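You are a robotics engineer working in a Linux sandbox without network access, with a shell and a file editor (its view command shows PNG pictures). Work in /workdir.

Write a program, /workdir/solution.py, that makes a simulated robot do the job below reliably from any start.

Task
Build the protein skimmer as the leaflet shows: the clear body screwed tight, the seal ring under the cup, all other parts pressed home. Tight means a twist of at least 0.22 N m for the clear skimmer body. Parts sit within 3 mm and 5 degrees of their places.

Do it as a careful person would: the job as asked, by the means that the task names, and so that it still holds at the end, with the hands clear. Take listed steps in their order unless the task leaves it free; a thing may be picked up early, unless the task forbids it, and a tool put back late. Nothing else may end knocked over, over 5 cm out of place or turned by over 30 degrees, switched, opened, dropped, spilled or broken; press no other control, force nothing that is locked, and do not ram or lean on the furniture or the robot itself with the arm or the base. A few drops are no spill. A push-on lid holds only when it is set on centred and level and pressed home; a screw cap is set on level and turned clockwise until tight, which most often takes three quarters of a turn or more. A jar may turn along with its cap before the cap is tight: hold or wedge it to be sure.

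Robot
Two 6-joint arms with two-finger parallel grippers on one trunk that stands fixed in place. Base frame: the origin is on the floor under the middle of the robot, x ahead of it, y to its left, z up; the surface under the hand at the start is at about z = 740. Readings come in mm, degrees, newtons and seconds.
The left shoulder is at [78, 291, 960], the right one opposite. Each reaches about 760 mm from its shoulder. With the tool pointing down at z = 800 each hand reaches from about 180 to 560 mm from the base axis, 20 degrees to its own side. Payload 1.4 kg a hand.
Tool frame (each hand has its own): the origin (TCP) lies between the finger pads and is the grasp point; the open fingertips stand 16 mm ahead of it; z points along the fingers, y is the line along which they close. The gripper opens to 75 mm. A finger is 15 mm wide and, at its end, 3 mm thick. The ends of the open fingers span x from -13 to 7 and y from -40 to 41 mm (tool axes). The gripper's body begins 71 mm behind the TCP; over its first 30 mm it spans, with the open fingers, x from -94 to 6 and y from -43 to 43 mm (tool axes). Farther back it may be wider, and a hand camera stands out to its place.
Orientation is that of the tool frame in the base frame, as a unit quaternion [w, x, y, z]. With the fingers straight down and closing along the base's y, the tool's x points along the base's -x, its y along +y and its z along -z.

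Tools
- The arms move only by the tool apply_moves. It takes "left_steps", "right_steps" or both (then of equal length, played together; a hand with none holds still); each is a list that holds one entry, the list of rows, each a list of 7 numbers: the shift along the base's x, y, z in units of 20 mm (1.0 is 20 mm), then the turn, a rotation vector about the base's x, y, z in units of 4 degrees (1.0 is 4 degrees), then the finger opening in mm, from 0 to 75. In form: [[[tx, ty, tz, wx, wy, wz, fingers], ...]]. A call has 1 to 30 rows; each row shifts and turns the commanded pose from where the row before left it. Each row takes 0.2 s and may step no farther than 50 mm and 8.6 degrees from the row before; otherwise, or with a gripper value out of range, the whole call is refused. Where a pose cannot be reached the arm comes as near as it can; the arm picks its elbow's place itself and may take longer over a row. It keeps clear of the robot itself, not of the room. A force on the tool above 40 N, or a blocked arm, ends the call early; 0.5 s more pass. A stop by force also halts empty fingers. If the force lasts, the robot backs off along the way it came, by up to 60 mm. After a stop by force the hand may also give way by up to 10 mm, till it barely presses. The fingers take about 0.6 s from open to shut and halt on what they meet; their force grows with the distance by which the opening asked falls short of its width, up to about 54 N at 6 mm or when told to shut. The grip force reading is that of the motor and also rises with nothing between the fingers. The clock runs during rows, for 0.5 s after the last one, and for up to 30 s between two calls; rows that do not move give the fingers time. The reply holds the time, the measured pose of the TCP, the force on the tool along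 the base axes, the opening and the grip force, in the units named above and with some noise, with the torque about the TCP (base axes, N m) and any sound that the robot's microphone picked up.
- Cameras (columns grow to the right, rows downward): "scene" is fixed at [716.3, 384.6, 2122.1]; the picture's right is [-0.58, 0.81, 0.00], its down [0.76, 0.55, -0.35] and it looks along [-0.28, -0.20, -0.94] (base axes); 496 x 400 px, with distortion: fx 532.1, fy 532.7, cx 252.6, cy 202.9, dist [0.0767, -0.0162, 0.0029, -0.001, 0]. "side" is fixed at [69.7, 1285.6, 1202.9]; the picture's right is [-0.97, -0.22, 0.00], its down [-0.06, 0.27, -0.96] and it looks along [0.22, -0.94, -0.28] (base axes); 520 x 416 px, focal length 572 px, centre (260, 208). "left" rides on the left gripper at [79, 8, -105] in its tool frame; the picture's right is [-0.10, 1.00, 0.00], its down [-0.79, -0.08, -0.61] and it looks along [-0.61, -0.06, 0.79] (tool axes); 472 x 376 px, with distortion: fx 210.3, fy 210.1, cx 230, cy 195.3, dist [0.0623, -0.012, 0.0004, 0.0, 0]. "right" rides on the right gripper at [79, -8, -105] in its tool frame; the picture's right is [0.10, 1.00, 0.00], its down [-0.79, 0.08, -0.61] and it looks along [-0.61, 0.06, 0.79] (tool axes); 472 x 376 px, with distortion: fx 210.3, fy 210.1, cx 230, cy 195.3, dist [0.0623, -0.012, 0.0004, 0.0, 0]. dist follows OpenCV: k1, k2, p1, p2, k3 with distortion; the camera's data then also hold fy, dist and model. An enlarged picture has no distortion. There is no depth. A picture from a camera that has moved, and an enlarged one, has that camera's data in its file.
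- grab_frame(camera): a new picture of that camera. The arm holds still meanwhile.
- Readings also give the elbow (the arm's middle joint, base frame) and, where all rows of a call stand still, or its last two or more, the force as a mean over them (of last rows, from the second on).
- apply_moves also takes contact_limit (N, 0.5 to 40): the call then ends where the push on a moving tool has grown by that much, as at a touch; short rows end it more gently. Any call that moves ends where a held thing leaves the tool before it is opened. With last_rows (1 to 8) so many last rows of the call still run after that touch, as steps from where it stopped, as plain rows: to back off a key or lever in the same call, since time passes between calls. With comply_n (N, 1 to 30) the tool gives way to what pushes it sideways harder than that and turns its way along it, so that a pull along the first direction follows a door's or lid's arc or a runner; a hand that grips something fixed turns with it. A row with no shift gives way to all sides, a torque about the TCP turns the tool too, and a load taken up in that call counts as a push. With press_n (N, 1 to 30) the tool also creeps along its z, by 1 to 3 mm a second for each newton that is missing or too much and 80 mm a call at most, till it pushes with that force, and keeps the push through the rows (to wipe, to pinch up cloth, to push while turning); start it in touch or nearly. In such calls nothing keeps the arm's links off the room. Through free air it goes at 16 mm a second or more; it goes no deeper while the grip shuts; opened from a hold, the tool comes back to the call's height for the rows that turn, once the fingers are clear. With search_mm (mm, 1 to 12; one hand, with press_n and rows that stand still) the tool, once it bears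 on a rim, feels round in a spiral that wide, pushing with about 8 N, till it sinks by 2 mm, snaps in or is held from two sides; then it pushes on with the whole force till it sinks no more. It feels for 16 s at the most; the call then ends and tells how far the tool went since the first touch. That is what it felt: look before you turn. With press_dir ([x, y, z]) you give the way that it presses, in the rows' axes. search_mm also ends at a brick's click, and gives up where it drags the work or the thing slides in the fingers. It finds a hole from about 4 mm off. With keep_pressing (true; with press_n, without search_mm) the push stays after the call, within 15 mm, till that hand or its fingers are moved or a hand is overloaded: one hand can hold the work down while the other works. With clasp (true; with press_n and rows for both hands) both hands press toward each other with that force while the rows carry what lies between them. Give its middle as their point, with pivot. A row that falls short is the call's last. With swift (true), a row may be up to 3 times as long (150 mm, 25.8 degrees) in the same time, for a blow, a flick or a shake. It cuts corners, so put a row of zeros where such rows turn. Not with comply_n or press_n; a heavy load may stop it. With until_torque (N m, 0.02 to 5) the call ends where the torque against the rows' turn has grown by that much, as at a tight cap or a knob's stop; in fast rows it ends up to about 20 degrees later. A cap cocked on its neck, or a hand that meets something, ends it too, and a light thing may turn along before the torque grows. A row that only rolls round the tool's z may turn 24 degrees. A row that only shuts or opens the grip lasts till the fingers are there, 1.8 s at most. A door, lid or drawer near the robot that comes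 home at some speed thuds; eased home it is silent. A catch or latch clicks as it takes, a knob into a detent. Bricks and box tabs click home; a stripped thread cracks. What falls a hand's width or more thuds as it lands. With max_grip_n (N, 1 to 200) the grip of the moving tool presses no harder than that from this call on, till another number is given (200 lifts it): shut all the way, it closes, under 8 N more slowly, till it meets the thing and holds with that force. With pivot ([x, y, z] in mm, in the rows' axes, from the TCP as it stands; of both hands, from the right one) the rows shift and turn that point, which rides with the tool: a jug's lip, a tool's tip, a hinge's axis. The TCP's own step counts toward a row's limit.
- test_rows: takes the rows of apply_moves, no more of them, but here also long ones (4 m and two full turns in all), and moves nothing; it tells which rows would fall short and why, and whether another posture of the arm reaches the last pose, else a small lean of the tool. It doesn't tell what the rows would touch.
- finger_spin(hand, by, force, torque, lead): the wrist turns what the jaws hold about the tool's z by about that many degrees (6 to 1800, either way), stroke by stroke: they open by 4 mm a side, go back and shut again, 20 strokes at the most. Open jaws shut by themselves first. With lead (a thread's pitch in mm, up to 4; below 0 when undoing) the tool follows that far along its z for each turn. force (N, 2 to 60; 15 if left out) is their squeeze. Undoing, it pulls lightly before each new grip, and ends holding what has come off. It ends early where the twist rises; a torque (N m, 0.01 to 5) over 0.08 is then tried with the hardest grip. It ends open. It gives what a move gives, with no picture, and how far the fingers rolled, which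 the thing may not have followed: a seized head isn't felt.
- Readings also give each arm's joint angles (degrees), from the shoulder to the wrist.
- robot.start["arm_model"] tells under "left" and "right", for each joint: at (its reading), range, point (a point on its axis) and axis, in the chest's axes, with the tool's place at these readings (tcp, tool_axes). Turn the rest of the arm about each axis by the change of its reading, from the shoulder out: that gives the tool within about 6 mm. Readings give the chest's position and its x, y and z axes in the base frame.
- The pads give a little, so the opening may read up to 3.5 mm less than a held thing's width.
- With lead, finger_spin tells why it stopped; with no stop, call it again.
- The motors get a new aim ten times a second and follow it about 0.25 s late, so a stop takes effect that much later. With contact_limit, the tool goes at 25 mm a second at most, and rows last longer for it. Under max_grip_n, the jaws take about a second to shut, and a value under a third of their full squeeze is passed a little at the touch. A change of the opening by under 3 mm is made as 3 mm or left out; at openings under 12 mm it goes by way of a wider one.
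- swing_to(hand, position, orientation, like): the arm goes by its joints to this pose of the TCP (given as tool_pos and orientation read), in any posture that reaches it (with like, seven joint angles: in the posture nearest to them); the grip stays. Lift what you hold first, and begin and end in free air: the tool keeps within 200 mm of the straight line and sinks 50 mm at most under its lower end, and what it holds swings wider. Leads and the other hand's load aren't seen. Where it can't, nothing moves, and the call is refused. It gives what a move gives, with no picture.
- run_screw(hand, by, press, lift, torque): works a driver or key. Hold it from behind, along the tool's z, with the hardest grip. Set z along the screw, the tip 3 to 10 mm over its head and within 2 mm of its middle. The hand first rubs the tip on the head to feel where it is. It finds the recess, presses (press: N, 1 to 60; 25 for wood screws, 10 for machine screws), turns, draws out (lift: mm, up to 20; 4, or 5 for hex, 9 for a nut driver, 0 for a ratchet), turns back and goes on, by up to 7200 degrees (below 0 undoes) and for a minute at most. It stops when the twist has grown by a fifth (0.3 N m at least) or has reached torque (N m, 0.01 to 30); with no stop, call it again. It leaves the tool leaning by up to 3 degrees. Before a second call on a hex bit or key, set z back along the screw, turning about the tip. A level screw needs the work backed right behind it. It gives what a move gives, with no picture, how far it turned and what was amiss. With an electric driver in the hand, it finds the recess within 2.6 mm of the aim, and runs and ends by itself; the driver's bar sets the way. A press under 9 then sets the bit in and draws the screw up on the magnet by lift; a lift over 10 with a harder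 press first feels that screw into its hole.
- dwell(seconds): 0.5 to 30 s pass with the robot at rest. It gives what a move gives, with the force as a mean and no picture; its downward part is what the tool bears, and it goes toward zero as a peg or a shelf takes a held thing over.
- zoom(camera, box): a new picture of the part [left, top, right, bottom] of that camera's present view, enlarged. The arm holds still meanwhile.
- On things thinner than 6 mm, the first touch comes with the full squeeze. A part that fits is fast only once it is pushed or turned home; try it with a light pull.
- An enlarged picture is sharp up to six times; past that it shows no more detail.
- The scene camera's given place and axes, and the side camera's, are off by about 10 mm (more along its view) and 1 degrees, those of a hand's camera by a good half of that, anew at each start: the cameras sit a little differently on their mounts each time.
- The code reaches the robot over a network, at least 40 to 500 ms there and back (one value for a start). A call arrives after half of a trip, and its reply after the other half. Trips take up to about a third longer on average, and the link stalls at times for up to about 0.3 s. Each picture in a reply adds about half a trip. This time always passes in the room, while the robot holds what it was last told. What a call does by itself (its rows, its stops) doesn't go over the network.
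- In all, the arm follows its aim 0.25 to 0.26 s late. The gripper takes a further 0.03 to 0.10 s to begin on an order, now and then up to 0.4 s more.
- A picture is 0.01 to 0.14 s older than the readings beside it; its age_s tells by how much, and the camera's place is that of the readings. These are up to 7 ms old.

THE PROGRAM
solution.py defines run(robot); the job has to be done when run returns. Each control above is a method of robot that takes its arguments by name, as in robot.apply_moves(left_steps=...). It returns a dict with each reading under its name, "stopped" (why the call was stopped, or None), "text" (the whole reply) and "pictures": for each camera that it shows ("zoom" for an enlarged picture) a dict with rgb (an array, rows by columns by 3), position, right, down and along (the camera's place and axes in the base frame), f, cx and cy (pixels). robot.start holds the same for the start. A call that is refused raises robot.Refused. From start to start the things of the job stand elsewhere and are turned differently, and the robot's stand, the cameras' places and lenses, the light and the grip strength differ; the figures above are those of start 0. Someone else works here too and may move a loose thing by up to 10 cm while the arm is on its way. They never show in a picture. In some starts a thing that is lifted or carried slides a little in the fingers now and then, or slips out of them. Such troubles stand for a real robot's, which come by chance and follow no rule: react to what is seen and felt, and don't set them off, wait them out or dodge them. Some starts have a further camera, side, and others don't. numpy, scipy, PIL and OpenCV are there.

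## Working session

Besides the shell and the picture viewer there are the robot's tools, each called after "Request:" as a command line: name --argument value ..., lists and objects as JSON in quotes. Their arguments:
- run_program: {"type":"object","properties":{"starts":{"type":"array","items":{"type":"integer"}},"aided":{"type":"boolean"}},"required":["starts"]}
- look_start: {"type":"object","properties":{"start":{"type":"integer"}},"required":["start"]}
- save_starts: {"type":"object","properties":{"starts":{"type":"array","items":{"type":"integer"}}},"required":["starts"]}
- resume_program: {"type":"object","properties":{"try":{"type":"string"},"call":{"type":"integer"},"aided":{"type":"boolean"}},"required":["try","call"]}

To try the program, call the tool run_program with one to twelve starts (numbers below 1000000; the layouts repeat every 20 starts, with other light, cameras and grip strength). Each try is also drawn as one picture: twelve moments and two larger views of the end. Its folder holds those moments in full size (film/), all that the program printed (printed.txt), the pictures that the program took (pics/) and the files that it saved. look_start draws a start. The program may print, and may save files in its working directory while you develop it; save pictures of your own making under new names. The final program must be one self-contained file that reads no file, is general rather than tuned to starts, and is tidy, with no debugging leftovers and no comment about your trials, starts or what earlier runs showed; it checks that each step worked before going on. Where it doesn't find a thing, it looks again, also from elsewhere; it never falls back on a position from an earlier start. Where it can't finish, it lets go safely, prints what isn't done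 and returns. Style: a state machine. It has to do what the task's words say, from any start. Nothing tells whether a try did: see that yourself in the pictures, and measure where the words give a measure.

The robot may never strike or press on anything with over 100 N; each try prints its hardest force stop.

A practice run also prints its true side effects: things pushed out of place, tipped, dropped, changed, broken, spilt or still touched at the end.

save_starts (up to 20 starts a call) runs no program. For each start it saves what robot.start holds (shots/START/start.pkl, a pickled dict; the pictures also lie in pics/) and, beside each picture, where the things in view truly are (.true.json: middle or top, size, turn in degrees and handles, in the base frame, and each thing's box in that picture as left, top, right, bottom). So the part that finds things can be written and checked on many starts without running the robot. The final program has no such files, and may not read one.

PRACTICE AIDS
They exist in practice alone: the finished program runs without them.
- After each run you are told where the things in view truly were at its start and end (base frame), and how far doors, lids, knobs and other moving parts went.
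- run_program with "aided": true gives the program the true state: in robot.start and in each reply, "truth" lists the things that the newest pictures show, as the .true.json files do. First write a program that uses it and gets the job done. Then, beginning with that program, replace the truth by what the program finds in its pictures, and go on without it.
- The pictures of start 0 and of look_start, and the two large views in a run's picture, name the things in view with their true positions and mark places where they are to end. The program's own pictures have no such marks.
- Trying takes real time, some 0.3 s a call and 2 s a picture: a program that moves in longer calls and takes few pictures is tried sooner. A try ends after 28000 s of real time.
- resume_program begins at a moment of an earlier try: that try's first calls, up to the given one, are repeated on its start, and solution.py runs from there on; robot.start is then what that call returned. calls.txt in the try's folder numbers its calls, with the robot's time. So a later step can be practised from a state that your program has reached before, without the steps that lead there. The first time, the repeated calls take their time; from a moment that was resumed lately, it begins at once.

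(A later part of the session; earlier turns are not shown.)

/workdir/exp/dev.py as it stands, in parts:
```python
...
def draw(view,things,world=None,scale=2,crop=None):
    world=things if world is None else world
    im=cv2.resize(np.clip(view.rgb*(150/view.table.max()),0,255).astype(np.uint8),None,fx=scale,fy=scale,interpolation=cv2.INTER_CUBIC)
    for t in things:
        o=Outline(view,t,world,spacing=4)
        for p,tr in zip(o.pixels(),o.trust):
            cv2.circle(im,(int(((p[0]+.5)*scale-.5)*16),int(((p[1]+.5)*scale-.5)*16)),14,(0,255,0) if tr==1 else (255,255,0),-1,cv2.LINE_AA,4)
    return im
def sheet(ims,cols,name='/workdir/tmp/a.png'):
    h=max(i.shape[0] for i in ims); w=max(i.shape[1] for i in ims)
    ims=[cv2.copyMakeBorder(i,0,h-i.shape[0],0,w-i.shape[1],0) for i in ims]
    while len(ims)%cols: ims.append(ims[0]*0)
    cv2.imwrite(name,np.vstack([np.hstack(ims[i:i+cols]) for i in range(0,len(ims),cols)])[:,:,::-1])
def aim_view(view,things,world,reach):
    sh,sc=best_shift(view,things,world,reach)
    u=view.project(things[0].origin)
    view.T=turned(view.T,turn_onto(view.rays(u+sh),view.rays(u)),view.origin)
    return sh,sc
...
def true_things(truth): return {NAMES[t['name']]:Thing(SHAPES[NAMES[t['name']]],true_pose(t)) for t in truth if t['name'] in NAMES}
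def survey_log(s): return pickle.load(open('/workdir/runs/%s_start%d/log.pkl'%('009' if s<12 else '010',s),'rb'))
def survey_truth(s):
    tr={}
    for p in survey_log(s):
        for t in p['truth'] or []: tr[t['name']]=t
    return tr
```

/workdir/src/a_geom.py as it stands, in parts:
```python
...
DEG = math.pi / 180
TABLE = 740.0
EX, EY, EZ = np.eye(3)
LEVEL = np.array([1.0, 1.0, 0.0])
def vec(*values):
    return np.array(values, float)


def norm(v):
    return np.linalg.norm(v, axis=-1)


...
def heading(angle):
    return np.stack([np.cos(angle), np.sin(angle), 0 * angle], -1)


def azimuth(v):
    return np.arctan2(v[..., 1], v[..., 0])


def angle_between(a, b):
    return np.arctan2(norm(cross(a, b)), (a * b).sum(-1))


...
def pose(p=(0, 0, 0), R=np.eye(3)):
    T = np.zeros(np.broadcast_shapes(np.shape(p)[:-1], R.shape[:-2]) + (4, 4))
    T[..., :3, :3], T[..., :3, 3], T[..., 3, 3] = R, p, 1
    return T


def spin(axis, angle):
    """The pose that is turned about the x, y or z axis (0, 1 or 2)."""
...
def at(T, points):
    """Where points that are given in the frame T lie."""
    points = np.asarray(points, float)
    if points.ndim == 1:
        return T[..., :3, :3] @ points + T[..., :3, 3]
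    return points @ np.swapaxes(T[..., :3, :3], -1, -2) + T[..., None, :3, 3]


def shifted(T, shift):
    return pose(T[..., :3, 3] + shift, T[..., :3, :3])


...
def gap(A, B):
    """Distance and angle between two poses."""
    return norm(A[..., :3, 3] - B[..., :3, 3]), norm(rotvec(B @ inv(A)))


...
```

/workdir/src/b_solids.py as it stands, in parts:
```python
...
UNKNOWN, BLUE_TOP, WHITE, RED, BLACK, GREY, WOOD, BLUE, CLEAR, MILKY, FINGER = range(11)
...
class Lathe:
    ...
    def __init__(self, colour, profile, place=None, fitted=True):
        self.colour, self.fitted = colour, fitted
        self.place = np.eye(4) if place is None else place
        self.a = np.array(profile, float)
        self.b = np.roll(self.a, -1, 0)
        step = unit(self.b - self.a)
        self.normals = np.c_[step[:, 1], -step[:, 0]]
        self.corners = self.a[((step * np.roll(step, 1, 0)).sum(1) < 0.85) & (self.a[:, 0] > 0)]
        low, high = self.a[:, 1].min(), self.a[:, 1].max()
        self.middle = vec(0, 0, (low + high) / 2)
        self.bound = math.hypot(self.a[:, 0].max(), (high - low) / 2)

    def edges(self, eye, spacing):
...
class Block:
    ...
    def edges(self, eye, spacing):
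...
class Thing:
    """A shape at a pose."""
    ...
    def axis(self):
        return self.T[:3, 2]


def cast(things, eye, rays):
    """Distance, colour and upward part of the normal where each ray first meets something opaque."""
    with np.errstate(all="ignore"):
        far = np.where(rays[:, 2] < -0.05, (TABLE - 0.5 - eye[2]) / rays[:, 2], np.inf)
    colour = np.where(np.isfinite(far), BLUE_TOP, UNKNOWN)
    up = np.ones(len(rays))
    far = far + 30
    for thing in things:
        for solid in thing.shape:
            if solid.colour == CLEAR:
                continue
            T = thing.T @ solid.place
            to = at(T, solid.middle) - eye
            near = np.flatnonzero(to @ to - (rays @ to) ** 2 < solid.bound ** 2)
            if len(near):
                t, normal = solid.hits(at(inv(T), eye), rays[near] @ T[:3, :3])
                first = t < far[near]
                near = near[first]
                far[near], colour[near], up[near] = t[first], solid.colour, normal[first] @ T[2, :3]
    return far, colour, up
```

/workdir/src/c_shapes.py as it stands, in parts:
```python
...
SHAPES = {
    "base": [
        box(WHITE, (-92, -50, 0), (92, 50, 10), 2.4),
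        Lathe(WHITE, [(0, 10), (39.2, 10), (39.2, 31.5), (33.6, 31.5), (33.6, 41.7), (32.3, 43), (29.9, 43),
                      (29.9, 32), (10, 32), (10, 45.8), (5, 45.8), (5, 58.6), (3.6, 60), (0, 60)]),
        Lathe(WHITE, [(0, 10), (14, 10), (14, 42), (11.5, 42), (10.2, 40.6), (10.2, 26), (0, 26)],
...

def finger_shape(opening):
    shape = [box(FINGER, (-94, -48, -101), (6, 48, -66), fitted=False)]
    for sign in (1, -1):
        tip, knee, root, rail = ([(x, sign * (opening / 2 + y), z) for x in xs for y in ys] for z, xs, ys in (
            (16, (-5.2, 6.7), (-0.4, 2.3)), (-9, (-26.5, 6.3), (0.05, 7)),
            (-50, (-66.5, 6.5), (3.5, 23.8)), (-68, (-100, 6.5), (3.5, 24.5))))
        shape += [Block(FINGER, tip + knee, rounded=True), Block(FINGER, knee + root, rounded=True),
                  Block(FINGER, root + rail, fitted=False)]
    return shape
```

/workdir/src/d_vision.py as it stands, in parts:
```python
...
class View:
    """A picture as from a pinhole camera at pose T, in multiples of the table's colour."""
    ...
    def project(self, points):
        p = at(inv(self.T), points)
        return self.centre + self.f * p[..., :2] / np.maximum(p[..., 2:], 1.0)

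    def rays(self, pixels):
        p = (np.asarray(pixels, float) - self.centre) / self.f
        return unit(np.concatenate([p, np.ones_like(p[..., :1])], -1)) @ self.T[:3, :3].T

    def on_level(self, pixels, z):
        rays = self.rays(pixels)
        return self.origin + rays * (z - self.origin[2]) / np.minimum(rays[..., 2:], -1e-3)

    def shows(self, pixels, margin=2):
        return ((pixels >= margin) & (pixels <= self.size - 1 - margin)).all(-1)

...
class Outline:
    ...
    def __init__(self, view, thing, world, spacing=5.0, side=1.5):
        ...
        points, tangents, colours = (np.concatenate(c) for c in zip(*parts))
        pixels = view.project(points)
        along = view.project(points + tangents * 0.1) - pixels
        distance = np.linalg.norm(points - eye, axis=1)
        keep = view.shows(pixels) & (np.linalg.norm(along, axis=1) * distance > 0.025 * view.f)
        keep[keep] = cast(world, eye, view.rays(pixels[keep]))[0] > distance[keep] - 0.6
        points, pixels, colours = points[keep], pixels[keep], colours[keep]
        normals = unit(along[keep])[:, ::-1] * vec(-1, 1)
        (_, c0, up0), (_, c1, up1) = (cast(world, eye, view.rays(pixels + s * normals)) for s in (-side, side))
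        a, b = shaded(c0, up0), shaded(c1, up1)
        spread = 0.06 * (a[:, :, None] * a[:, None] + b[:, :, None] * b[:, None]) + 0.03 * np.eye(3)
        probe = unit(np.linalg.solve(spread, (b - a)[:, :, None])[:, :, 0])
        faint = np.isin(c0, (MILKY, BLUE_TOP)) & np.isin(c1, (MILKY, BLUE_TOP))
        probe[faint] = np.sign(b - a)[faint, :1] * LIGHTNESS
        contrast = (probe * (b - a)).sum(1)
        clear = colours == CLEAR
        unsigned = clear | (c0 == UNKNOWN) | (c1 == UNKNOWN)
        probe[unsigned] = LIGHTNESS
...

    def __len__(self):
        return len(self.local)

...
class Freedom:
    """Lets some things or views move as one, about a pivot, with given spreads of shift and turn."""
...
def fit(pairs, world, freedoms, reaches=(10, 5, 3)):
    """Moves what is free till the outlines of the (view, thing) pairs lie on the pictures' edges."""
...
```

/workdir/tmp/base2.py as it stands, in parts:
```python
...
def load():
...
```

View /workdir/tmp/a.png

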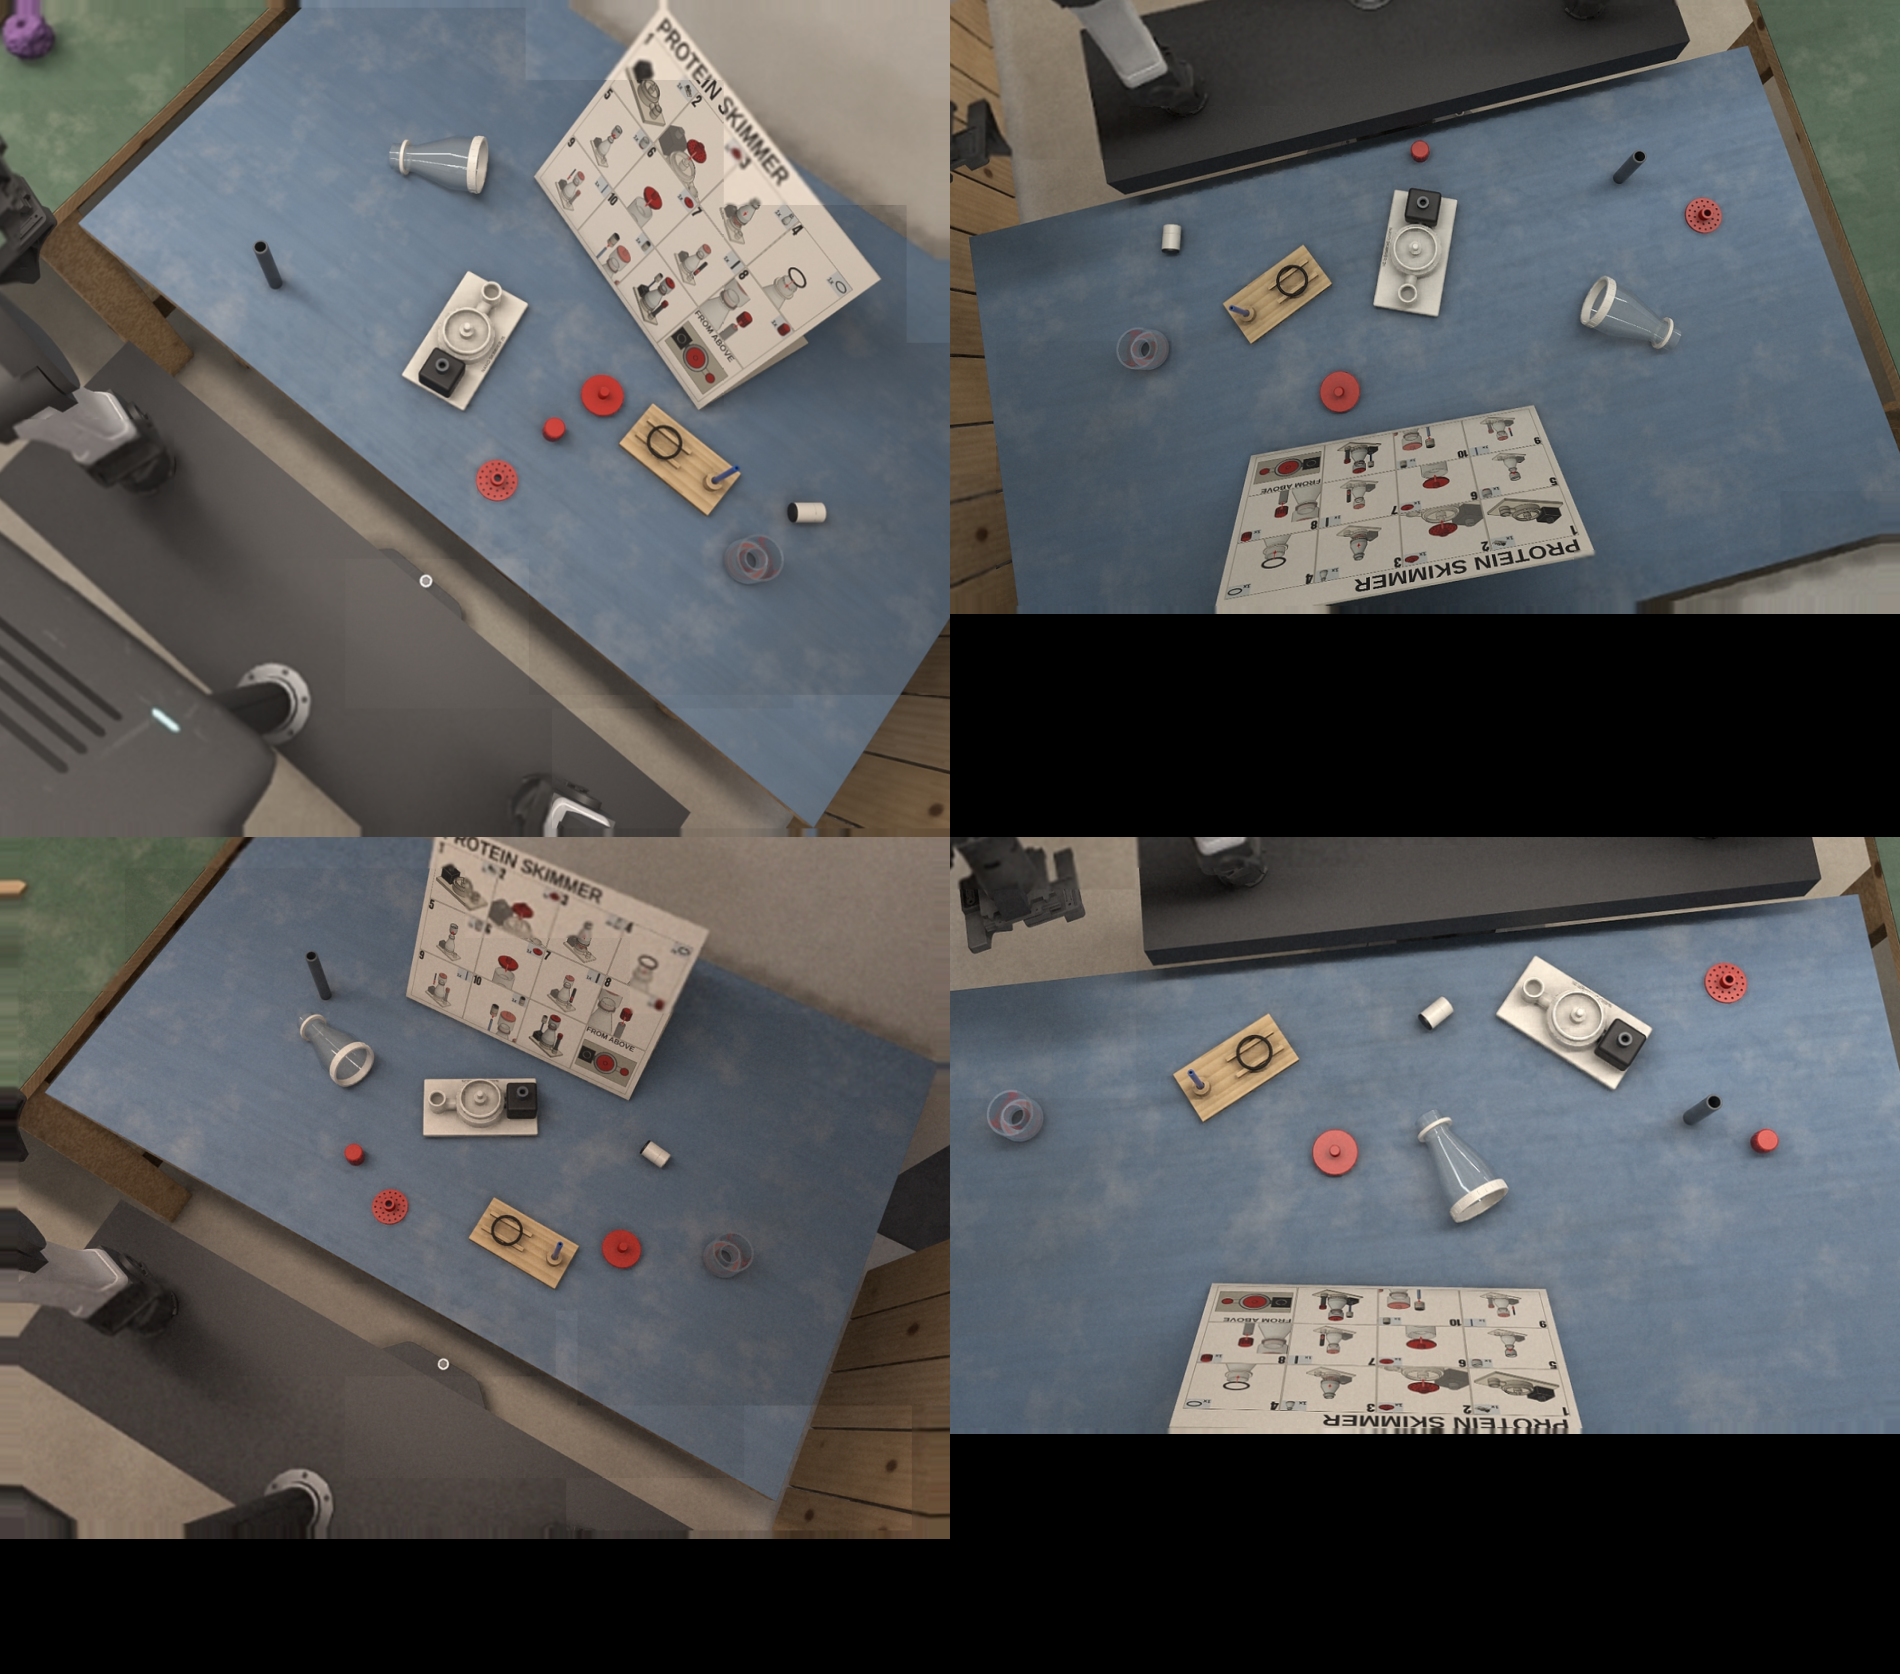

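```bash
cd /workdir && cat > tmp/col.py <<'E'
exec(open('/workdir/exp/dev.py').read())
def mosaic(whole,tiles,k):
    v=View(whole)
    f=v.f*k; c=(v.centre+.5)*k-.5
    rgb=cv2.resize(v.rgb,None,fx=k,fy=k,interpolation=cv2.INTER_CUBIC).astype(np.float32); size=rgb.shape[1::-1]; under=rgb.copy()
    for t in tiles:
        s=f/t['f']; M=np.array([[s,0,c[0]-s*t['cx']],[0,s,c[1]-s*t['cy']]])
        im=cv2.warpAffine(t['rgb'].astype(np.float32),M,size,flags=cv2.INTER_LINEAR,borderValue=(-1e6,)*3); ok=im[...,0]>=0
        rgb[ok]=im[ok]*under[ok].mean(0)/im[ok].mean(0)
    return dict(rgb=np.clip(rgb,0,255).astype(np.uint8),f=f,cx=c[0],cy=c[1],**{a:whole[a] for a in('position','right','down','along')})
ST={}
for s in range(20):
    L=survey_log(s); k=np.median([t['f'] for t in L[1:9]])/L[0]['f']
    m=mosaic(L[0],L[1:9],k); pickle.dump(m,open(f'tmp/mos{s}.pkl','wb')); v=View(m)
    TH=true_things(survey_truth(s).values()); W=list(TH.values())
    aim_view(v,W,W,40); sup=fit([(v,t) for t in W],W,[Freedom([v],10,DEG)],(10,5,3))
    print(s,v.table.round(),np.round(sup,2))
    for n,t in TH.items():
        c=v.project(at(t.T,(0,0,20))); g=np.stack(np.meshgrid(*[np.arange(-90,91)]*2),-1).reshape(-1,2)+c.round(); g=g[v.shows(g)]
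        if len(g)<181*181: continue
        col=cast([t],v.origin,v.rays(g))[1].reshape(181,181); allc=cast(W,v.origin,v.rays(g))[1].reshape(181,181)
        px=v.image[g[:,1].astype(int),g[:,0].astype(int)].reshape(181,181,3)
        loc=np.median(px[allc==BLUE_TOP],0)
        for cc in np.unique(col):
            mk=cv2.erode(((col==cc)&(allc==cc)).astype(np.uint8),np.ones((3,3)))>0
            if mk.sum()>5 and (cc!=BLUE_TOP or n=='lid'):
                l=np.log(px[mk]/loc+.02); f=np.c_[l[:,0]-l[:,1],l[:,2]-l[:,1],l[:,1]]
                ST.setdefault((n,cc),[]).append(f[np.random.randint(len(f),size=200)])
for k,f in ST.items():
    f=np.vstack(f); print(k[0],int(k[1]),*[np.percentile(f[:,i],[5,25,50,75,95]) for i in range(3)])
E
python3 tmp/col.py
```

```text
0 [ 86.  99. 118.] [0.76 0.65 0.82 0.73 0.95 0.91 0.82 0.92 0.95 0.97 0.98]
1 [79. 89. 94.] [0.87 0.78 0.99 0.12 0.99 1.   0.83 0.89 0.76 0.94]
2 [ 91. 106. 122.] [0.78 0.84 0.97 0.69 0.91 1.   0.64 0.86 0.78 0.82]
3 [114. 127. 142.] [0.89 0.72 0.95 0.75 0.9  0.98 0.84 0.86 0.87 0.98]
4 [ 90. 101. 115.] [0.91 0.74 0.95 0.55 0.94 0.99 0.86 0.92 0.82 0.9 ]
5 [125. 138. 144.] [0.81 0.66 0.9  0.09 0.79 0.86 0.91 0.86 0.89 0.89]
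6 [ 98. 108. 116.] [0.88 0.76 0.96 0.74 0.99 1.   0.84 0.83 0.86 0.91]
7 [ 98. 106. 112.] [0.87 0.73 1.   0.69 0.94 0.99 0.81 0.93 0.88 0.89]
8 [75. 83. 88.] [0.92 0.69 0.85 0.53 0.94 1.   0.74 0.77 0.97 0.82 0.85]
9 [ 84.  98. 110.] [0.89 0.64 1.   0.81 0.99 0.95 0.84 0.94 0.95 0.85 0.79]
10 [101. 113. 127.] [0.72 0.68 1.   0.76 1.   0.95 0.88 0.92 0.86 0.94 0.97]
11 [ 94. 110. 121.] [0.87 0.77 0.92 0.15 0.81 0.99 0.85 0.9  0.76 0.89]
12 [ 93. 100. 110.] [0.77 0.78 0.9  0.78 0.89 1.   0.85 0.92 0.78 0.96]
13 [ 81.  93. 103.] [0.85 0.72 0.95 0.57 0.95 0.99 0.84 0.93 0.89 0.93 0.97]
14 [ 89. 103. 114.] [0.91 0.76 0.97 0.48 0.99 0.97 0.79 0.92 0.77 0.91]
15 [ 71.  86. 103.] [0.88 0.77 0.91 0.5  0.97 1.   0.86 0.69 0.76 0.9 ]
16 [110. 123. 137.] [0.83 0.64 0.91 0.68 0.95 0.94 0.84 0.79 0.97 0.92 0.98]
17 [ 95. 109. 121.] [0.77 0.65 0.82 0.71 0.92 1.   0.9  0.97 0.86 0.84]
18 [121. 136. 151.] [0.86 0.75 0.81 0.15 0.94 1.   0.86 0.91 0.78 0.84]
19 [ 98. 115. 139.] [0.85 0.79 0.83 0.73 0.91 1.   0.73 0.89 0.82 0.83]
base 2 [0.15 0.17 0.18 0.18 0.2 ] [-0.22 -0.2  -0.19 -0.18 -0.16] [-0.    0.34  0.49  0.57  0.66]
base 4 [0.12 0.15 0.17 0.18 0.2 ] [-0.19 -0.16 -0.14 -0.13 -0.08] [-1.27 -0.94 -0.66 -0.47 -0.39]
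base 5 [0.07 0.11 0.12 0.14 0.17] [-0.16 -0.12 -0.11 -0.09 -0.04] [-1.92 -1.07 -0.4  -0.04  0.15]
ring 4 [0.18 0.23 0.27 0.32 0.4 ] [-0.52 -0.35 -0.28 -0.22 -0.15] [-1.41 -1.16 -1.04 -0.93 -0.79]
plate 3 [0.68 0.8  0.93 1.1  1.57] [-0.28 -0.22 -0.19 -0.17 -0.14] [-1.74 -0.65 -0.43 -0.26 -0.07]
body 2 [0.01 0.12 0.16 0.17 0.19] [-0.2  -0.18 -0.17 -0.13  0.  ] [-0.15  0.16  0.39  0.57  0.69]
cup 9 [-0.    0.05  0.09  0.17  0.35] [-0.09 -0.06 -0.03 -0.01  0.02] [-0.38 -0.17 -0.08  0.    0.13]
lid 1 [-0.03 -0.01  0.    0.02  0.19] [-0.2  -0.01  0.    0.01  0.03] [-0.28 -0.02  0.02  0.06  0.12]
lid 3 [0.69 0.96 1.05 1.28 1.41] [-0.29 -0.23 -0.2  -0.18 -0.15] [-0.85 -0.68 -0.46 -0.36 -0.04]
pipe 5 [-0.02  0.02  0.05  0.08  0.13] [-0.12 -0.06 -0.03 -0.01  0.03] [-2.03 -0.87 -0.74 -0.61 -0.18]
knob 3 [0.77 0.87 1.08 1.22 1.33] [-0.28 -0.23 -0.19 -0.16  0.02] [-1.27 -0.82 -0.6  -0.31 -0.1 ]
tube 7 [-0.43 -0.15  0.02  0.14  0.28] [-0.24  0.15  0.27  0.38  0.6 ] [-0.96 -0.53 -0.42 -0.3  -0.11]
muffler 2 [0.13 0.16 0.17 0.18 0.19] [-0.21 -0.19 -0.18 -0.17 -0.15] [0.33 0.54 0.62 0.68 0.76]
muffler 4 [-0.01  0.07  0.12  0.15  0.2 ] [-0.18 -0.13 -0.09 -0.03  0.04] [-1.51 -1.24 -1.07 -0.82 -0.32]
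holder 6 [0.27 0.29 0.31 0.33 0.36] [-0.47 -0.43 -0.41 -0.39 -0.35] [-0.32  0.23  0.34  0.39  0.46]
```

```bash
cd /workdir && python3 - <<'E'
s=open('src/b_solids.py').read()
s=s.replace('''def cast(things, eye, rays):
    """Distance, colour and upward part of the normal where each ray first meets something opaque."""''','''def cast(things, eye, rays, through=(CLEAR, MILKY)):
    """Distance, colour and upward part of the normal where each ray first meets something opaque."""''')
s=s.replace("            if solid.colour == CLEAR:\n","            if solid.colour in through:\n")
open('src/b_solids.py','w').write(s)
s=open('src/d_vision.py').read()
s=s.replace('''        (_, c0, up0), (_, c1, up1) = (cast(world, eye, view.rays(pixels + s * normals)) for s in (-side, side))
''','''        (c0, up0), (c1, up1) = (self.faces(world, pixels + s * normals, colours == MILKY) for s in (-side, side))
''')
s=s.replace('''    def __len__(self):
''','''    def faces(self, world, pixels, milky):
        """Colour and slant of what shows at some pixels. Milky plastic counts only at its own edges."""
        rays = self.view.rays(pixels)
        _, colour, up = cast(world, self.view.origin, rays)
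        if milky.any():
            _, colour[milky], up[milky] = cast(world, self.view.origin, rays[milky], (CLEAR,))
        return colour, up

    def __len__(self):
''')
open('src/d_vision.py','w').write(s)
s=open('src/c_shapes.py').read()
s=s.replace('''

def finger_shape''','''
# The slants of the axis, in degrees from upright, at which a thing can rest on the table.
RESTS = {"base": (0,), "holder": (0,), "leaflet": (0,), "plate": (0, 140, 180), "body": (0, 99.7), "ring": (0,),
         "cup": (0, 95, 180), "lid": (0, 144, 180), "pipe": (0, 90), "knob": (0, 90, 180), "tube": (90,),
         "muffler": (0, 90, 180)}
ROUND = [name for name, shape in SHAPES.items() if all(isinstance(solid, Lathe) for solid in shape)]


def profile(name):
    return np.vstack([solid.a for solid in SHAPES[name]])


def middle(name):
    return EZ * (profile(name)[:, 1].max() / 2 if name in ROUND else 20.0)


def resting(name, slant, yaw=0.0, spot=(0.0, 0.0)):
    """The pose of a thing that rests on the table with its middle over a spot."""
    T = spin(2, yaw) @ spin(1, slant * DEG)
    lowest = (profile(name) @ vec(-abs(T[2, 0]), T[2, 2])).min() if slant else 0.0
    return shifted(T, vec(*spot, TABLE - lowest) - at(T, middle(name)) * LEVEL)


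def finger_shape''')
open('src/c_shapes.py','w').write(s)
E
cat > src/e_search.py <<'E'
# ------------------------------------------------------------------ searching a picture for things

KEY_COLOUR = {"base": BLACK, "holder": WOOD, "leaflet": WHITE, "plate": RED, "body": WHITE, "ring": BLACK,
              "cup": RED, "lid": RED, "pipe": GREY, "knob": RED, "tube": BLUE, "muffler": WHITE}


def stitched(whole, tiles):
    """One large picture from a camera's whole picture and enlarged parts of it."""
    view = View(whole)
    scale = float(np.median([tile["f"] for tile in tiles])) / view.f
    centre = (view.centre + 0.5) * scale - 0.5
    coarse = cv2.resize(view.rgb, None, fx=scale, fy=scale, interpolation=cv2.INTER_CUBIC).astype(np.float32)
    fine = coarse.copy()
    for tile in tiles:
        s = view.f * scale / tile["f"]
        M = np.c_[s * np.eye(2), centre - s * vec(tile["cx"], tile["cy"])]
        patch = cv2.warpAffine(tile["rgb"].astype(np.float32), M, coarse.shape[1::-1], borderValue=(-1e6,) * 3)
        inside = patch[..., 0] >= 0
        fine[inside] = patch[inside] * coarse[inside].mean(0) / patch[inside].mean(0)
    return {**whole, "rgb": fine.clip(0, 255).astype(np.uint8), "f": view.f * scale, "dist": None,
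            "cx": centre[0], "cy": centre[1]}


def ramp(x, low, high):
    return np.clip((x - low) / (high - low), 0, 1)


def likeness(image):
    """For each colour, how much each pixel looks like it (0 to 1)."""
    r, light, b = np.moveaxis(np.log(image + 0.02), -1, 0)
    u, v = r - light, b - light
    warm, red = (u - v) / 2, ramp(np.minimum(u, u + v), 0.07, 0.17)
    blue = ramp(v, 0.1, 0.18) * ramp(-light, 0.1, 0.25)
    maps = np.zeros((FINGER + 1,) + light.shape, np.float32)
    maps[BLUE_TOP] = ramp(-np.abs(warm), -0.12, -0.07) * ramp(light, -0.6, -0.4) * ramp(-light, -0.45, -0.3)
    maps[WHITE] = ramp(warm, 0.07, 0.13) * ramp(-warm, -0.5, -0.33) * ramp(light, -0.25, 0.1)
    maps[WOOD] = ramp(warm, 0.22, 0.3) * ramp(light, -0.5, -0.1)
    maps[BLACK] = ramp(-light, 0.25, 0.45) * ramp(warm, 0.04, 0.1)
    maps[GREY] = ramp(-light, 0.3, 0.5) * ramp(-warm, -0.25, -0.15) * (1 - blue)
    maps *= 1 - red
    maps[RED], maps[BLUE] = red, blue
    return maps


class Search:
    """Finds things on the table in a view by their colours, and makes sure by their edges."""

    def __init__(self, view):
        self.view = view
        image = cv2.GaussianBlur(view.image, (0, 0), 0.7)
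        bare = likeness(image)[BLUE_TOP][..., None] + 1e-3
        wide = (int(view.f / 14) | 1,) * 2
        usual = cv2.blur(cv2.blur((image - 1) * bare, wide), wide)
        usual = 1 + usual / (cv2.blur(cv2.blur(bare, wide), wide)[..., None] + 0.02)
        self.maps = likeness(image / usual)
        bare = cv2.morphologyEx((self.maps[BLUE_TOP] > 0.6).astype(np.uint8), cv2.MORPH_OPEN, np.ones((7, 7)))
        contours = cv2.findContours(bare, cv2.RETR_EXTERNAL, cv2.CHAIN_APPROX_SIMPLE)[0]
        self.top = cv2.convexHull(max(contours, key=cv2.contourArea))[:, 0] if contours else np.zeros((3, 2), np.int32)

    def table_top(self):
        """The corners of the part of the table that shows."""
        return self.view.on_level(self.top, TABLE)[:, :2]

    def patch(self, thing, world, n=28):
        """Pixels on and around a thing, with the colour that each should have, and their distance."""
        view = self.view
        corners = view.project(at(thing.T, thing.corners()))
        low, high = corners.min(0), corners.max(0)
        pitch = max(1.0, math.sqrt(np.prod(high - low)) / n)
        grid = np.stack(np.meshgrid(*(np.arange(a - 3 * pitch, b + 3 * pitch, pitch) for a, b in zip(low, high))), -1)
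        rays = view.rays(grid.reshape(-1, 2))
        far, colour, _ = cast([thing], view.origin, rays)
        own = (colour > BLUE_TOP).reshape(grid.shape[:2]).astype(np.uint8)
        keep = cv2.dilate(own, np.ones((5, 5))).ravel() > 0
        if world:
            distance, other, _ = cast(world, view.origin, rays)
            keep &= (other <= BLUE_TOP) | (distance > far)
        return grid.reshape(-1, 2)[keep], colour[keep], pitch

    def match(self, pixels, colour, shifts):
        """How well the colours of a patch suit the picture when it is moved by each of these shifts."""
        where = np.rint(pixels + shifts[:, None]).astype(int)
        shown = self.view.shows(where, 0)
        where[~shown] = 0
        values = np.where(shown, self.maps[colour, where[..., 1], where[..., 0]], 0.5)
        kinds = [colour == c for c in np.unique(colour)]
        weights = np.sqrt([kind.sum() for kind in kinds])
        return np.exp(sum(w * np.log(values[:, kind].mean(1) + 0.05) for w, kind in zip(weights, kinds))
                      / max(weights.sum(), 1e-9))

    def seeds(self, name, world):
        """Pixels of a thing's key colour that nothing known accounts for, in groups that lie close together."""
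        view = self.view
        stride = max(2, round(view.f / 1200 * (12 if name == "leaflet" else 2.5)))
        area = cv2.dilate(cv2.fillConvexPoly(np.zeros(self.maps.shape[1:], np.uint8), self.top, 1), np.ones((15, 15)))
        pixels = np.argwhere((self.maps[KEY_COLOUR[name]] * area)[::stride, ::stride] > 0.5)[:, ::-1] * stride
        if len(pixels) and world:
            pixels = pixels[cast(world, view.origin, view.rays(pixels))[1] <= BLUE_TOP]
        cells = np.unique(pixels // (0.09 * view.f), axis=0, return_inverse=True)[1].ravel()
        return [pixels[cells == k] for k in np.unique(cells) if (cells == k).sum() > 2]

    def guesses(self, name, world, slants):
        """The best pose by colour for each group of seeds and each way to rest, best first."""
        view, found = self.view, []
        for seeds in self.seeds(name, world):
            spot = view.on_level(seeds.mean(0), TABLE + 20)[:2]
            for slant in slants:
                yaws = np.arange(-130, -49, 8) if name == "leaflet" else np.arange(0, 360, 15)
                for yaw in (0,) if name in ROUND and slant % 180 == 0 else yaws:
                    thing = Thing(SHAPES[name], resting(name, slant, yaw * DEG, spot))
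                    pixels, colour, _ = self.patch(thing, [], 18)
                    keyed = pixels[colour == KEY_COLOUR[name]]
                    if len(keyed):
                        key = keyed[np.exp(-norm(keyed[:, None] - keyed) / 4).sum(1).argmax()]
                        scores = self.match(pixels, colour, seeds - key)
                        start, end = view.on_level([key, seeds[scores.argmax()]], at(thing.T, middle(name))[2])
                        found.append((scores.max(), shifted(thing.T, end - start)))
        return [T for score, T in sorted(found, key=lambda guess: -guess[0]) if score > 0.3]

    def rate(self, name, T, world):
        """Settles a guess on the picture's edges; gives its score (0 to 1) and the pose."""
        thing = Thing(SHAPES[name], T)
        turn = 0 if name in ROUND and abs(T[2, 2]) > 0.99 else 10 * DEG
        slide = Freedom([thing], (10, 10, 1.5), (0.5 * DEG, 0.5 * DEG, turn), at(T, middle(name)))
        support = fit([(self.view, thing)], world + [thing], [slide], (20, 10, 4) if name == "leaflet" else (8, 4, 3))[0]
        pixels, colour, _ = self.patch(thing, world)
        return support * float(self.match(pixels, colour, np.zeros((1, 2)))[0]), thing.T

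    def find(self, name, world, slants=None, tries=6):
        """Scores and poses of a thing, best first."""
        distinct = []
        for T in self.guesses(name, world, RESTS[name] if slants is None else slants):
            if len(distinct) < tries and all(gap(T, other)[0] > 20 or gap(T, other)[1] > 40 * DEG for other in distinct):
                distinct.append(T)
        return sorted((self.rate(name, T, world) for T in distinct), key=lambda rated: -rated[0])
E
python3 - <<'E'
s=open('/workdir/src/b_solids.py').read()
s=s.replace('''        return self.T[:3, 2]

''','''        return self.T[:3, 2]

    def corners(self):
        """Points, in its own frame, between which all of it lies."""
        return np.vstack([at(solid.place, solid.points) for solid in self.shape])

''')
s=s.replace('''        self.middle = vec(0, 0, (low + high) / 2)
''','''        around = heading(np.arange(12) * 30 * DEG)
        self.points = np.vstack([around * r + EZ * z for r, z in self.a[ConvexHull(self.a).vertices]])
        self.middle = vec(0, 0, (low + high) / 2)
''')
open('/workdir/src/b_solids.py','w').write(s)
E
cat > tmp/find.py <<'E'
exec(open('/workdir/exp/dev.py').read())
for s in map(int,sys.argv[1:]):
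    t0=time.time(); v=View(pickle.load(open(f'tmp/mos{s}.pkl','rb')))
    TH=true_things(survey_truth(s).values()); W=list(TH.values())
    aim_view(v,W,W,40); fit([(v,t) for t in W],W,[Freedom([v],10,DEG)],(10,5,3))
    S=Search(v); world=[]; out=[]
    for n in ('leaflet','base','holder','body','muffler','lid','plate','knob','cup','pipe'):
        t1=time.time(); r=S.find(n,world)
        if not r: out.append(n+' NONE'); continue
        def err(T):
            if n not in TH: return 0
            return norm(at(T,middle(n))-at(TH[n].T,middle(n)))+angle_between(T[:3,2],TH[n].axis)/DEG/2
        good=[a for a,T in r if err(T)<8]; bad=[a for a,T in r if err(T)>=8]
        out.append('%s %.2f/%.2f%s'%(n,max(good+[0]),max(bad+[0]),' !!!' if max(good+[0])<max(bad+[0])+.1 else ''))
        if n in('leaflet','holder'): out[-1]+=' (%d,%d,%d)'%(*r[0][1][:2,3],azimuth(r[0][1][:3,0])/DEG)
        if n in('leaflet','base','holder','body'): world.append(Thing(SHAPES[n],r[0][1]))
    print(s,'%.0fs'%(time.time()-t0),' '.join(out),flush=True)
E
export OMP_NUM_THREADS=1; python3 tmp/find.py 0 1 2 & python3 tmp/find.py 3 4 5; wait
```

```text
0 10s leaflet 0.54/0.00 (705,-36,-92) base 0.76/0.14 holder 0.73/0.42 (295,-235,-100) body 0.67/0.15 muffler 0.70/0.25 lid 0.00/0.83 !!! plate 0.77/0.82 !!! knob 0.00/0.56 !!! cup 0.00/0.14 !!! pipe 0.78/0.01
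3 12s leaflet 0.59/0.00 (757,-15,-109) base 0.84/0.14 holder 0.92/0.00 (521,-201,-91) body 0.69/0.52 muffler 0.80/0.29 lid 0.00/0.86 !!! plate 0.79/0.78 !!! knob 0.66/0.53 cup 0.00/0.12 !!! pipe 0.83/0.34
4 12s leaflet 0.40/0.00 (841,59,-80) base 0.89/0.25 holder 0.84/0.00 (569,-295,-86) body 0.00/0.22 !!! muffler 0.74/0.30 lid 0.00/0.85 !!! plate 0.82/0.81 !!! knob 0.73/0.68 !!! cup 0.00/0.18 !!! pipe 0.78/0.48
1 17s leaflet 0.59/0.00 (762,31,-86) base 0.83/0.13 holder 0.92/0.00 (426,-237,-71) body 0.00/0.49 !!! muffler 0.86/0.42 lid 0.88/0.93 !!! plate 0.85/0.82 !!! knob 0.00/0.58 !!! cup 0.00/0.15 !!! pipe 0.77/0.47
5 10s leaflet 0.70/0.00 (689,96,-88) base 0.70/0.09 holder 0.62/0.00 (436,-163,-90) body 0.00/0.45 !!! muffler 0.78/0.23 lid 0.79/1.01 !!! plate 0.81/0.79 !!! knob 0.00/0.53 !!! cup 0.00/0.20 !!! pipe 0.80/0.29
2 8s leaflet 0.46/0.00 (713,-58,-91) base 0.86/0.10 holder 0.92/0.00 (515,-209,-87) body 0.67/0.33 muffler 0.67/0.37 lid 0.00/0.73 !!! plate 0.83/0.80 !!! knob 0.71/0.66 !!! cup 0.00/0.10 !!! pipe 0.55/0.30
```

```bash
cd /workdir && cat > tmp/find2.py <<'E'
exec(open('/workdir/exp/dev.py').read())
ims=[]
for s in (0,1,4,5):
    v=View(pickle.load(open(f'tmp/mos{s}.pkl','rb')))
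    TH=true_things(survey_truth(s).values()); W=list(TH.values())
    aim_view(v,W,W,40); fit([(v,t) for t in W],W,[Freedom([v],10,DEG)],(10,5,3))
    S=Search(v); row=[];row2=[]
    for n in ('body','lid','plate','knob','cup'):
        sc,T=S.rate(n,TH[n].T,[]); t=Thing(SHAPES[n],T); px,col,_=S.patch(t,[])
        print(s,n,round(sc,2),S.match(px,col,np.zeros((1,2))),[(int(c),round(float(S.maps[c,px[col==c,1].round().astype(int),px[col==c,0].round().astype(int)].mean()),2),int((col==c).sum())) for c in np.unique(col)])
        c=v.project(at(T,middle(n))).astype(int); r=70 if n=='body' else 35; k=350//(2*r)+1
        im=draw(v,[t],scale=k)[(c[1]-r)*k:(c[1]+r)*k,(c[0]-r)*k:(c[0]+r)*k]; row.append(cv2.resize(im,(350,350)))
    ims+=row
sheet(ims,5)
E
python3 tmp/find2.py
```

```text
0 body 0.65 [0.89] [(1, 0.89, 242), (2, 0.79, 140)]
0 lid 0.83 [0.87] [(1, 0.6, 244), (3, 1.0, 626)]
0 plate 0.77 [0.92] [(1, 0.71, 257), (3, 1.0, 605)]
0 knob 0.67 [0.73] [(1, 0.36, 240), (3, 1.0, 590)]
0 cup 0.33 [0.63] [(1, 0.81, 252), (3, 0.39, 183)]
1 body 0.1 [0.61] [(1, 0.81, 219), (2, 0.35, 160)]
1 lid 0.88 [0.88] [(1, 0.61, 248), (3, 1.0, 650)]
1 plate 0.85 [0.86] [(1, 0.57, 247), (3, 1.0, 649)]
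1 knob 0.67 [0.73] [(1, 0.36, 240), (3, 1.0, 583)]
1 cup 0.33 [0.58] [(1, 0.79, 280), (3, 0.33, 193)]
4 body 0.49 [0.87] [(1, 0.91, 220), (2, 0.72, 111)]
4 lid 0.85 [0.85] [(1, 0.55, 244), (3, 1.0, 633)]
4 plate 0.82 [0.9] [(1, 0.65, 253), (3, 1.0, 621)]
4 knob 0.75 [0.79] [(1, 0.46, 248), (3, 1.0, 596)]
4 cup 0.37 [0.64] [(1, 0.83, 235), (3, 0.39, 183)]
5 body 0.05 [0.58] [(1, 0.92, 201), (2, 0.22, 96)]
5 lid 0.79 [0.88] [(1, 0.61, 248), (3, 1.0, 650)]
5 plate 0.81 [0.9] [(1, 0.64, 250), (3, 1.0, 640)]
5 knob 0.72 [0.76] [(1, 0.41, 224), (3, 1.0, 543)]
5 cup 0.3 [0.66] [(1, 0.82, 258), (3, 0.43, 187)]
```

View /workdir/tmp/a.png

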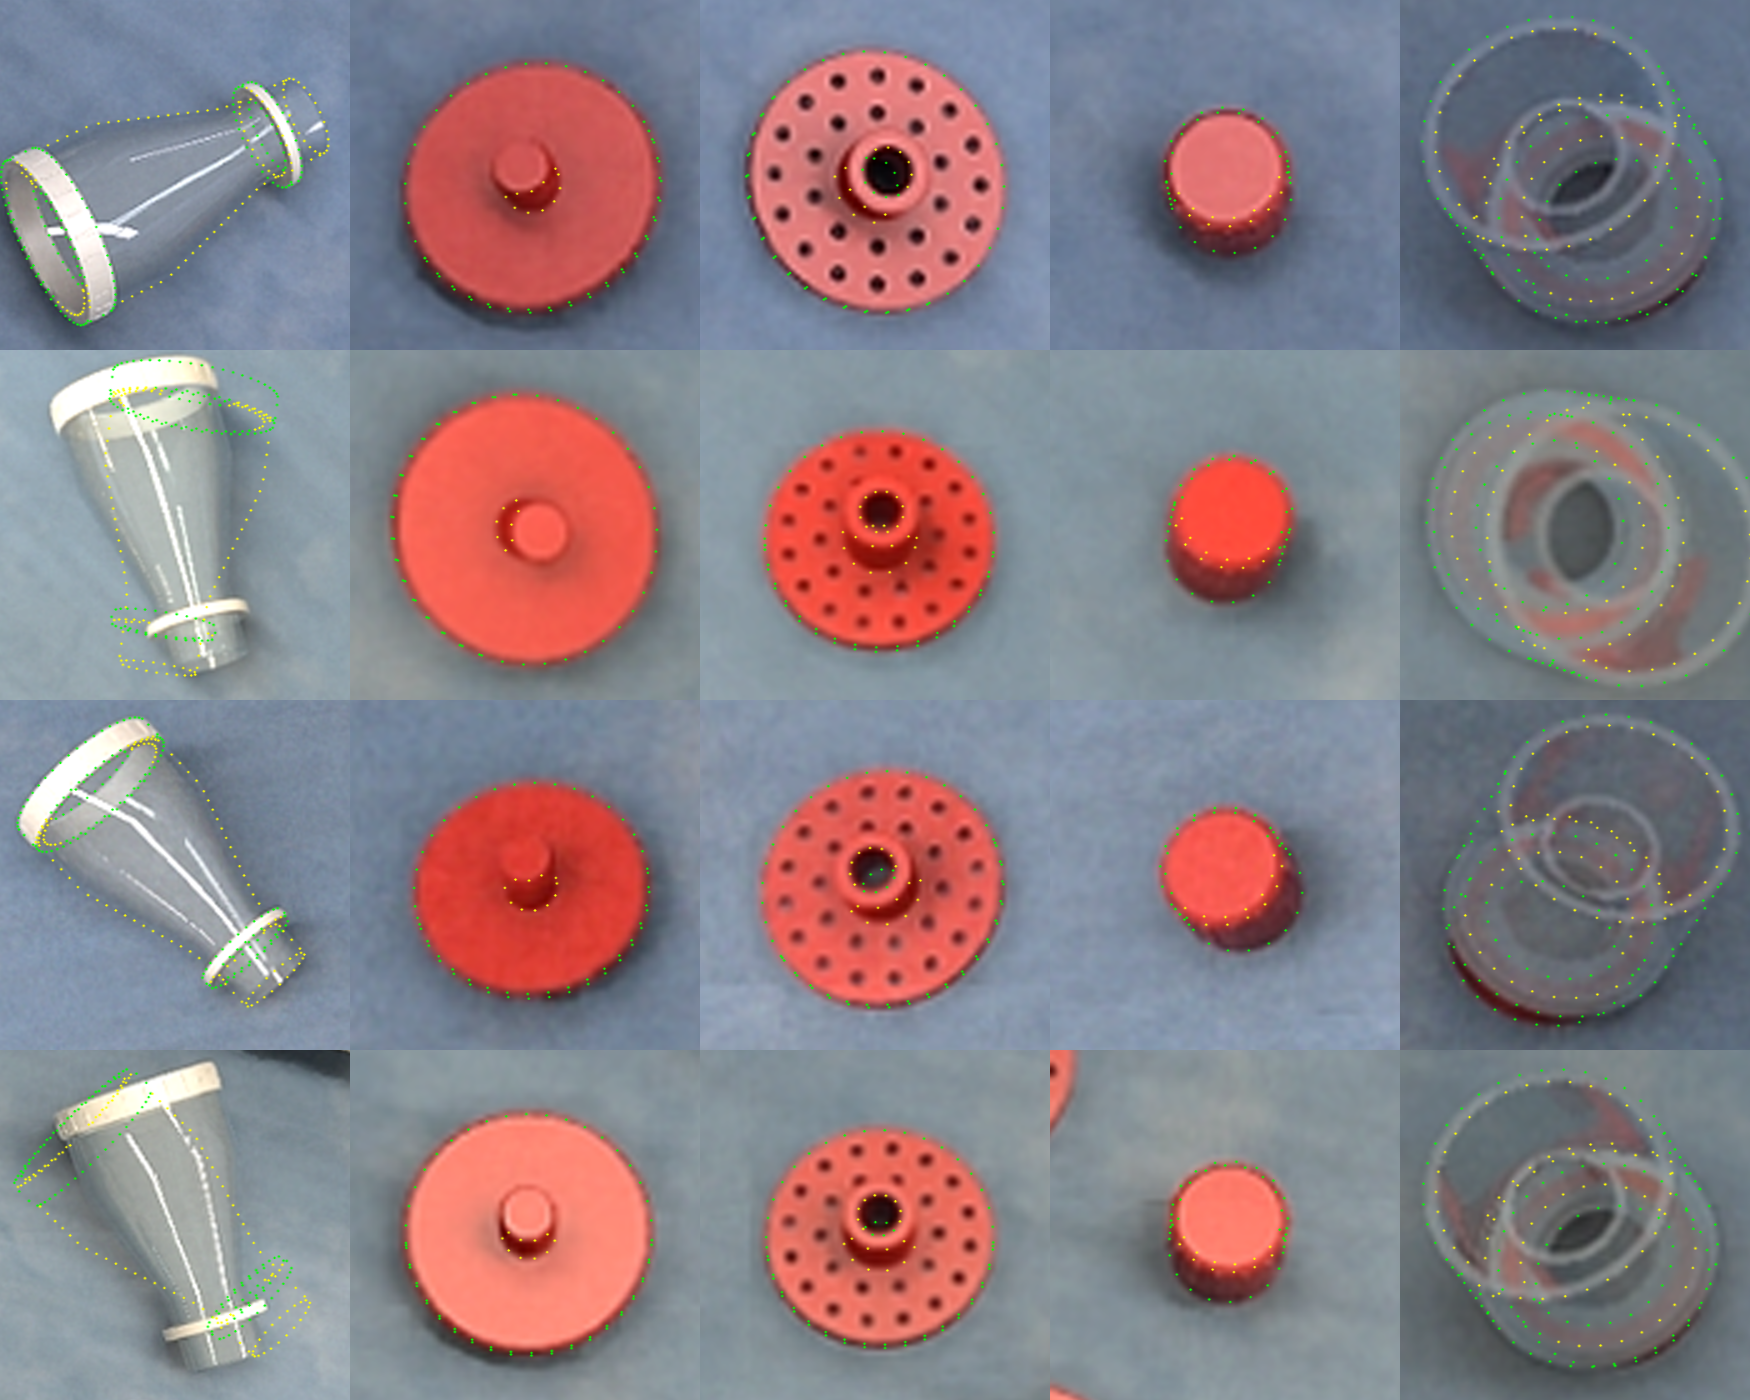

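```bash
cd /workdir && cat > tmp/k.py <<'E'
exec(open('/workdir/exp/dev.py').read())
for s in range(20):
    for nm in ('clear skimmer body','white air muffler'):
        o=[]
        for f in sorted(glob.glob(f'shots/{s}/pics/*scene*.true.json')+glob.glob(f'shots/{s}/*scene*.true.json')):
            d=json.load(open(f)); d=d if isinstance(d,list) else [x for v in d.values() if isinstance(v,list) for x in v]
            o+=[(*map(int,t['centre'][:2]),int(t['yaw'])) for t in d if isinstance(t,dict) and t.get('name')==nm]
        for p in survey_log(s):
            o+=[(*map(int,t['centre'][:2]),int(t['yaw'])) for t in p['truth'] or [] if t['name']==nm]
        u=[x for i,x in enumerate(o) if i==0 or x!=o[i-1]]
        print(s,nm[:5],u)
E
python3 tmp/k.py
```

```text
0 clear [(448, 303, 153)]
0 white [(449, -391, 36)]
1 clear [(412, 182, -146)]
1 white [(304, -115, 115)]
2 clear [(508, 69, -10)]
2 white [(198, -102, -32)]
3 clear [(649, 331, 117)]
3 white [(568, -374, 130)]
4 clear [(495, 140, -146)]
4 white [(374, -437, -169)]
5 clear [(272, 323, 64)]
5 white [(339, -155, -106)]
6 clear [(328, 257, -17)]
6 white [(280, -136, -93)]
7 clear [(508, 171, -61)]
7 white [(530, -429, -104)]
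8 clear [(606, 386, -140)]
8 white [(572, -110, -112)]
9 clear [(530, 255, 51)]
9 white [(236, -390, -15)]
10 clear [(262, 459, 108)]
10 white [(330, -411, 18)]
11 clear [(413, 273, -147)]
11 white [(505, -320, -110)]
12 clear [(541, 351, 72)]
12 white [(628, -197, 80)]
13 clear [(436, 186, -79)]
13 white [(532, -203, -154)]
14 clear [(590, 346, -113)]
14 white [(440, -473, -160)]
15 clear [(547, 51, -154)]
15 white [(484, -538, 32)]
16 clear [(457, -71, -156)]
16 white [(258, -69, -57)]
17 clear [(301, 326, -163)]
17 white [(374, -338, -29)]
18 clear [(430, 285, 142)]
18 white [(398, -224, -2)]
19 clear [(669, 542, 58)]
19 white [(379, -210, -42)]
```

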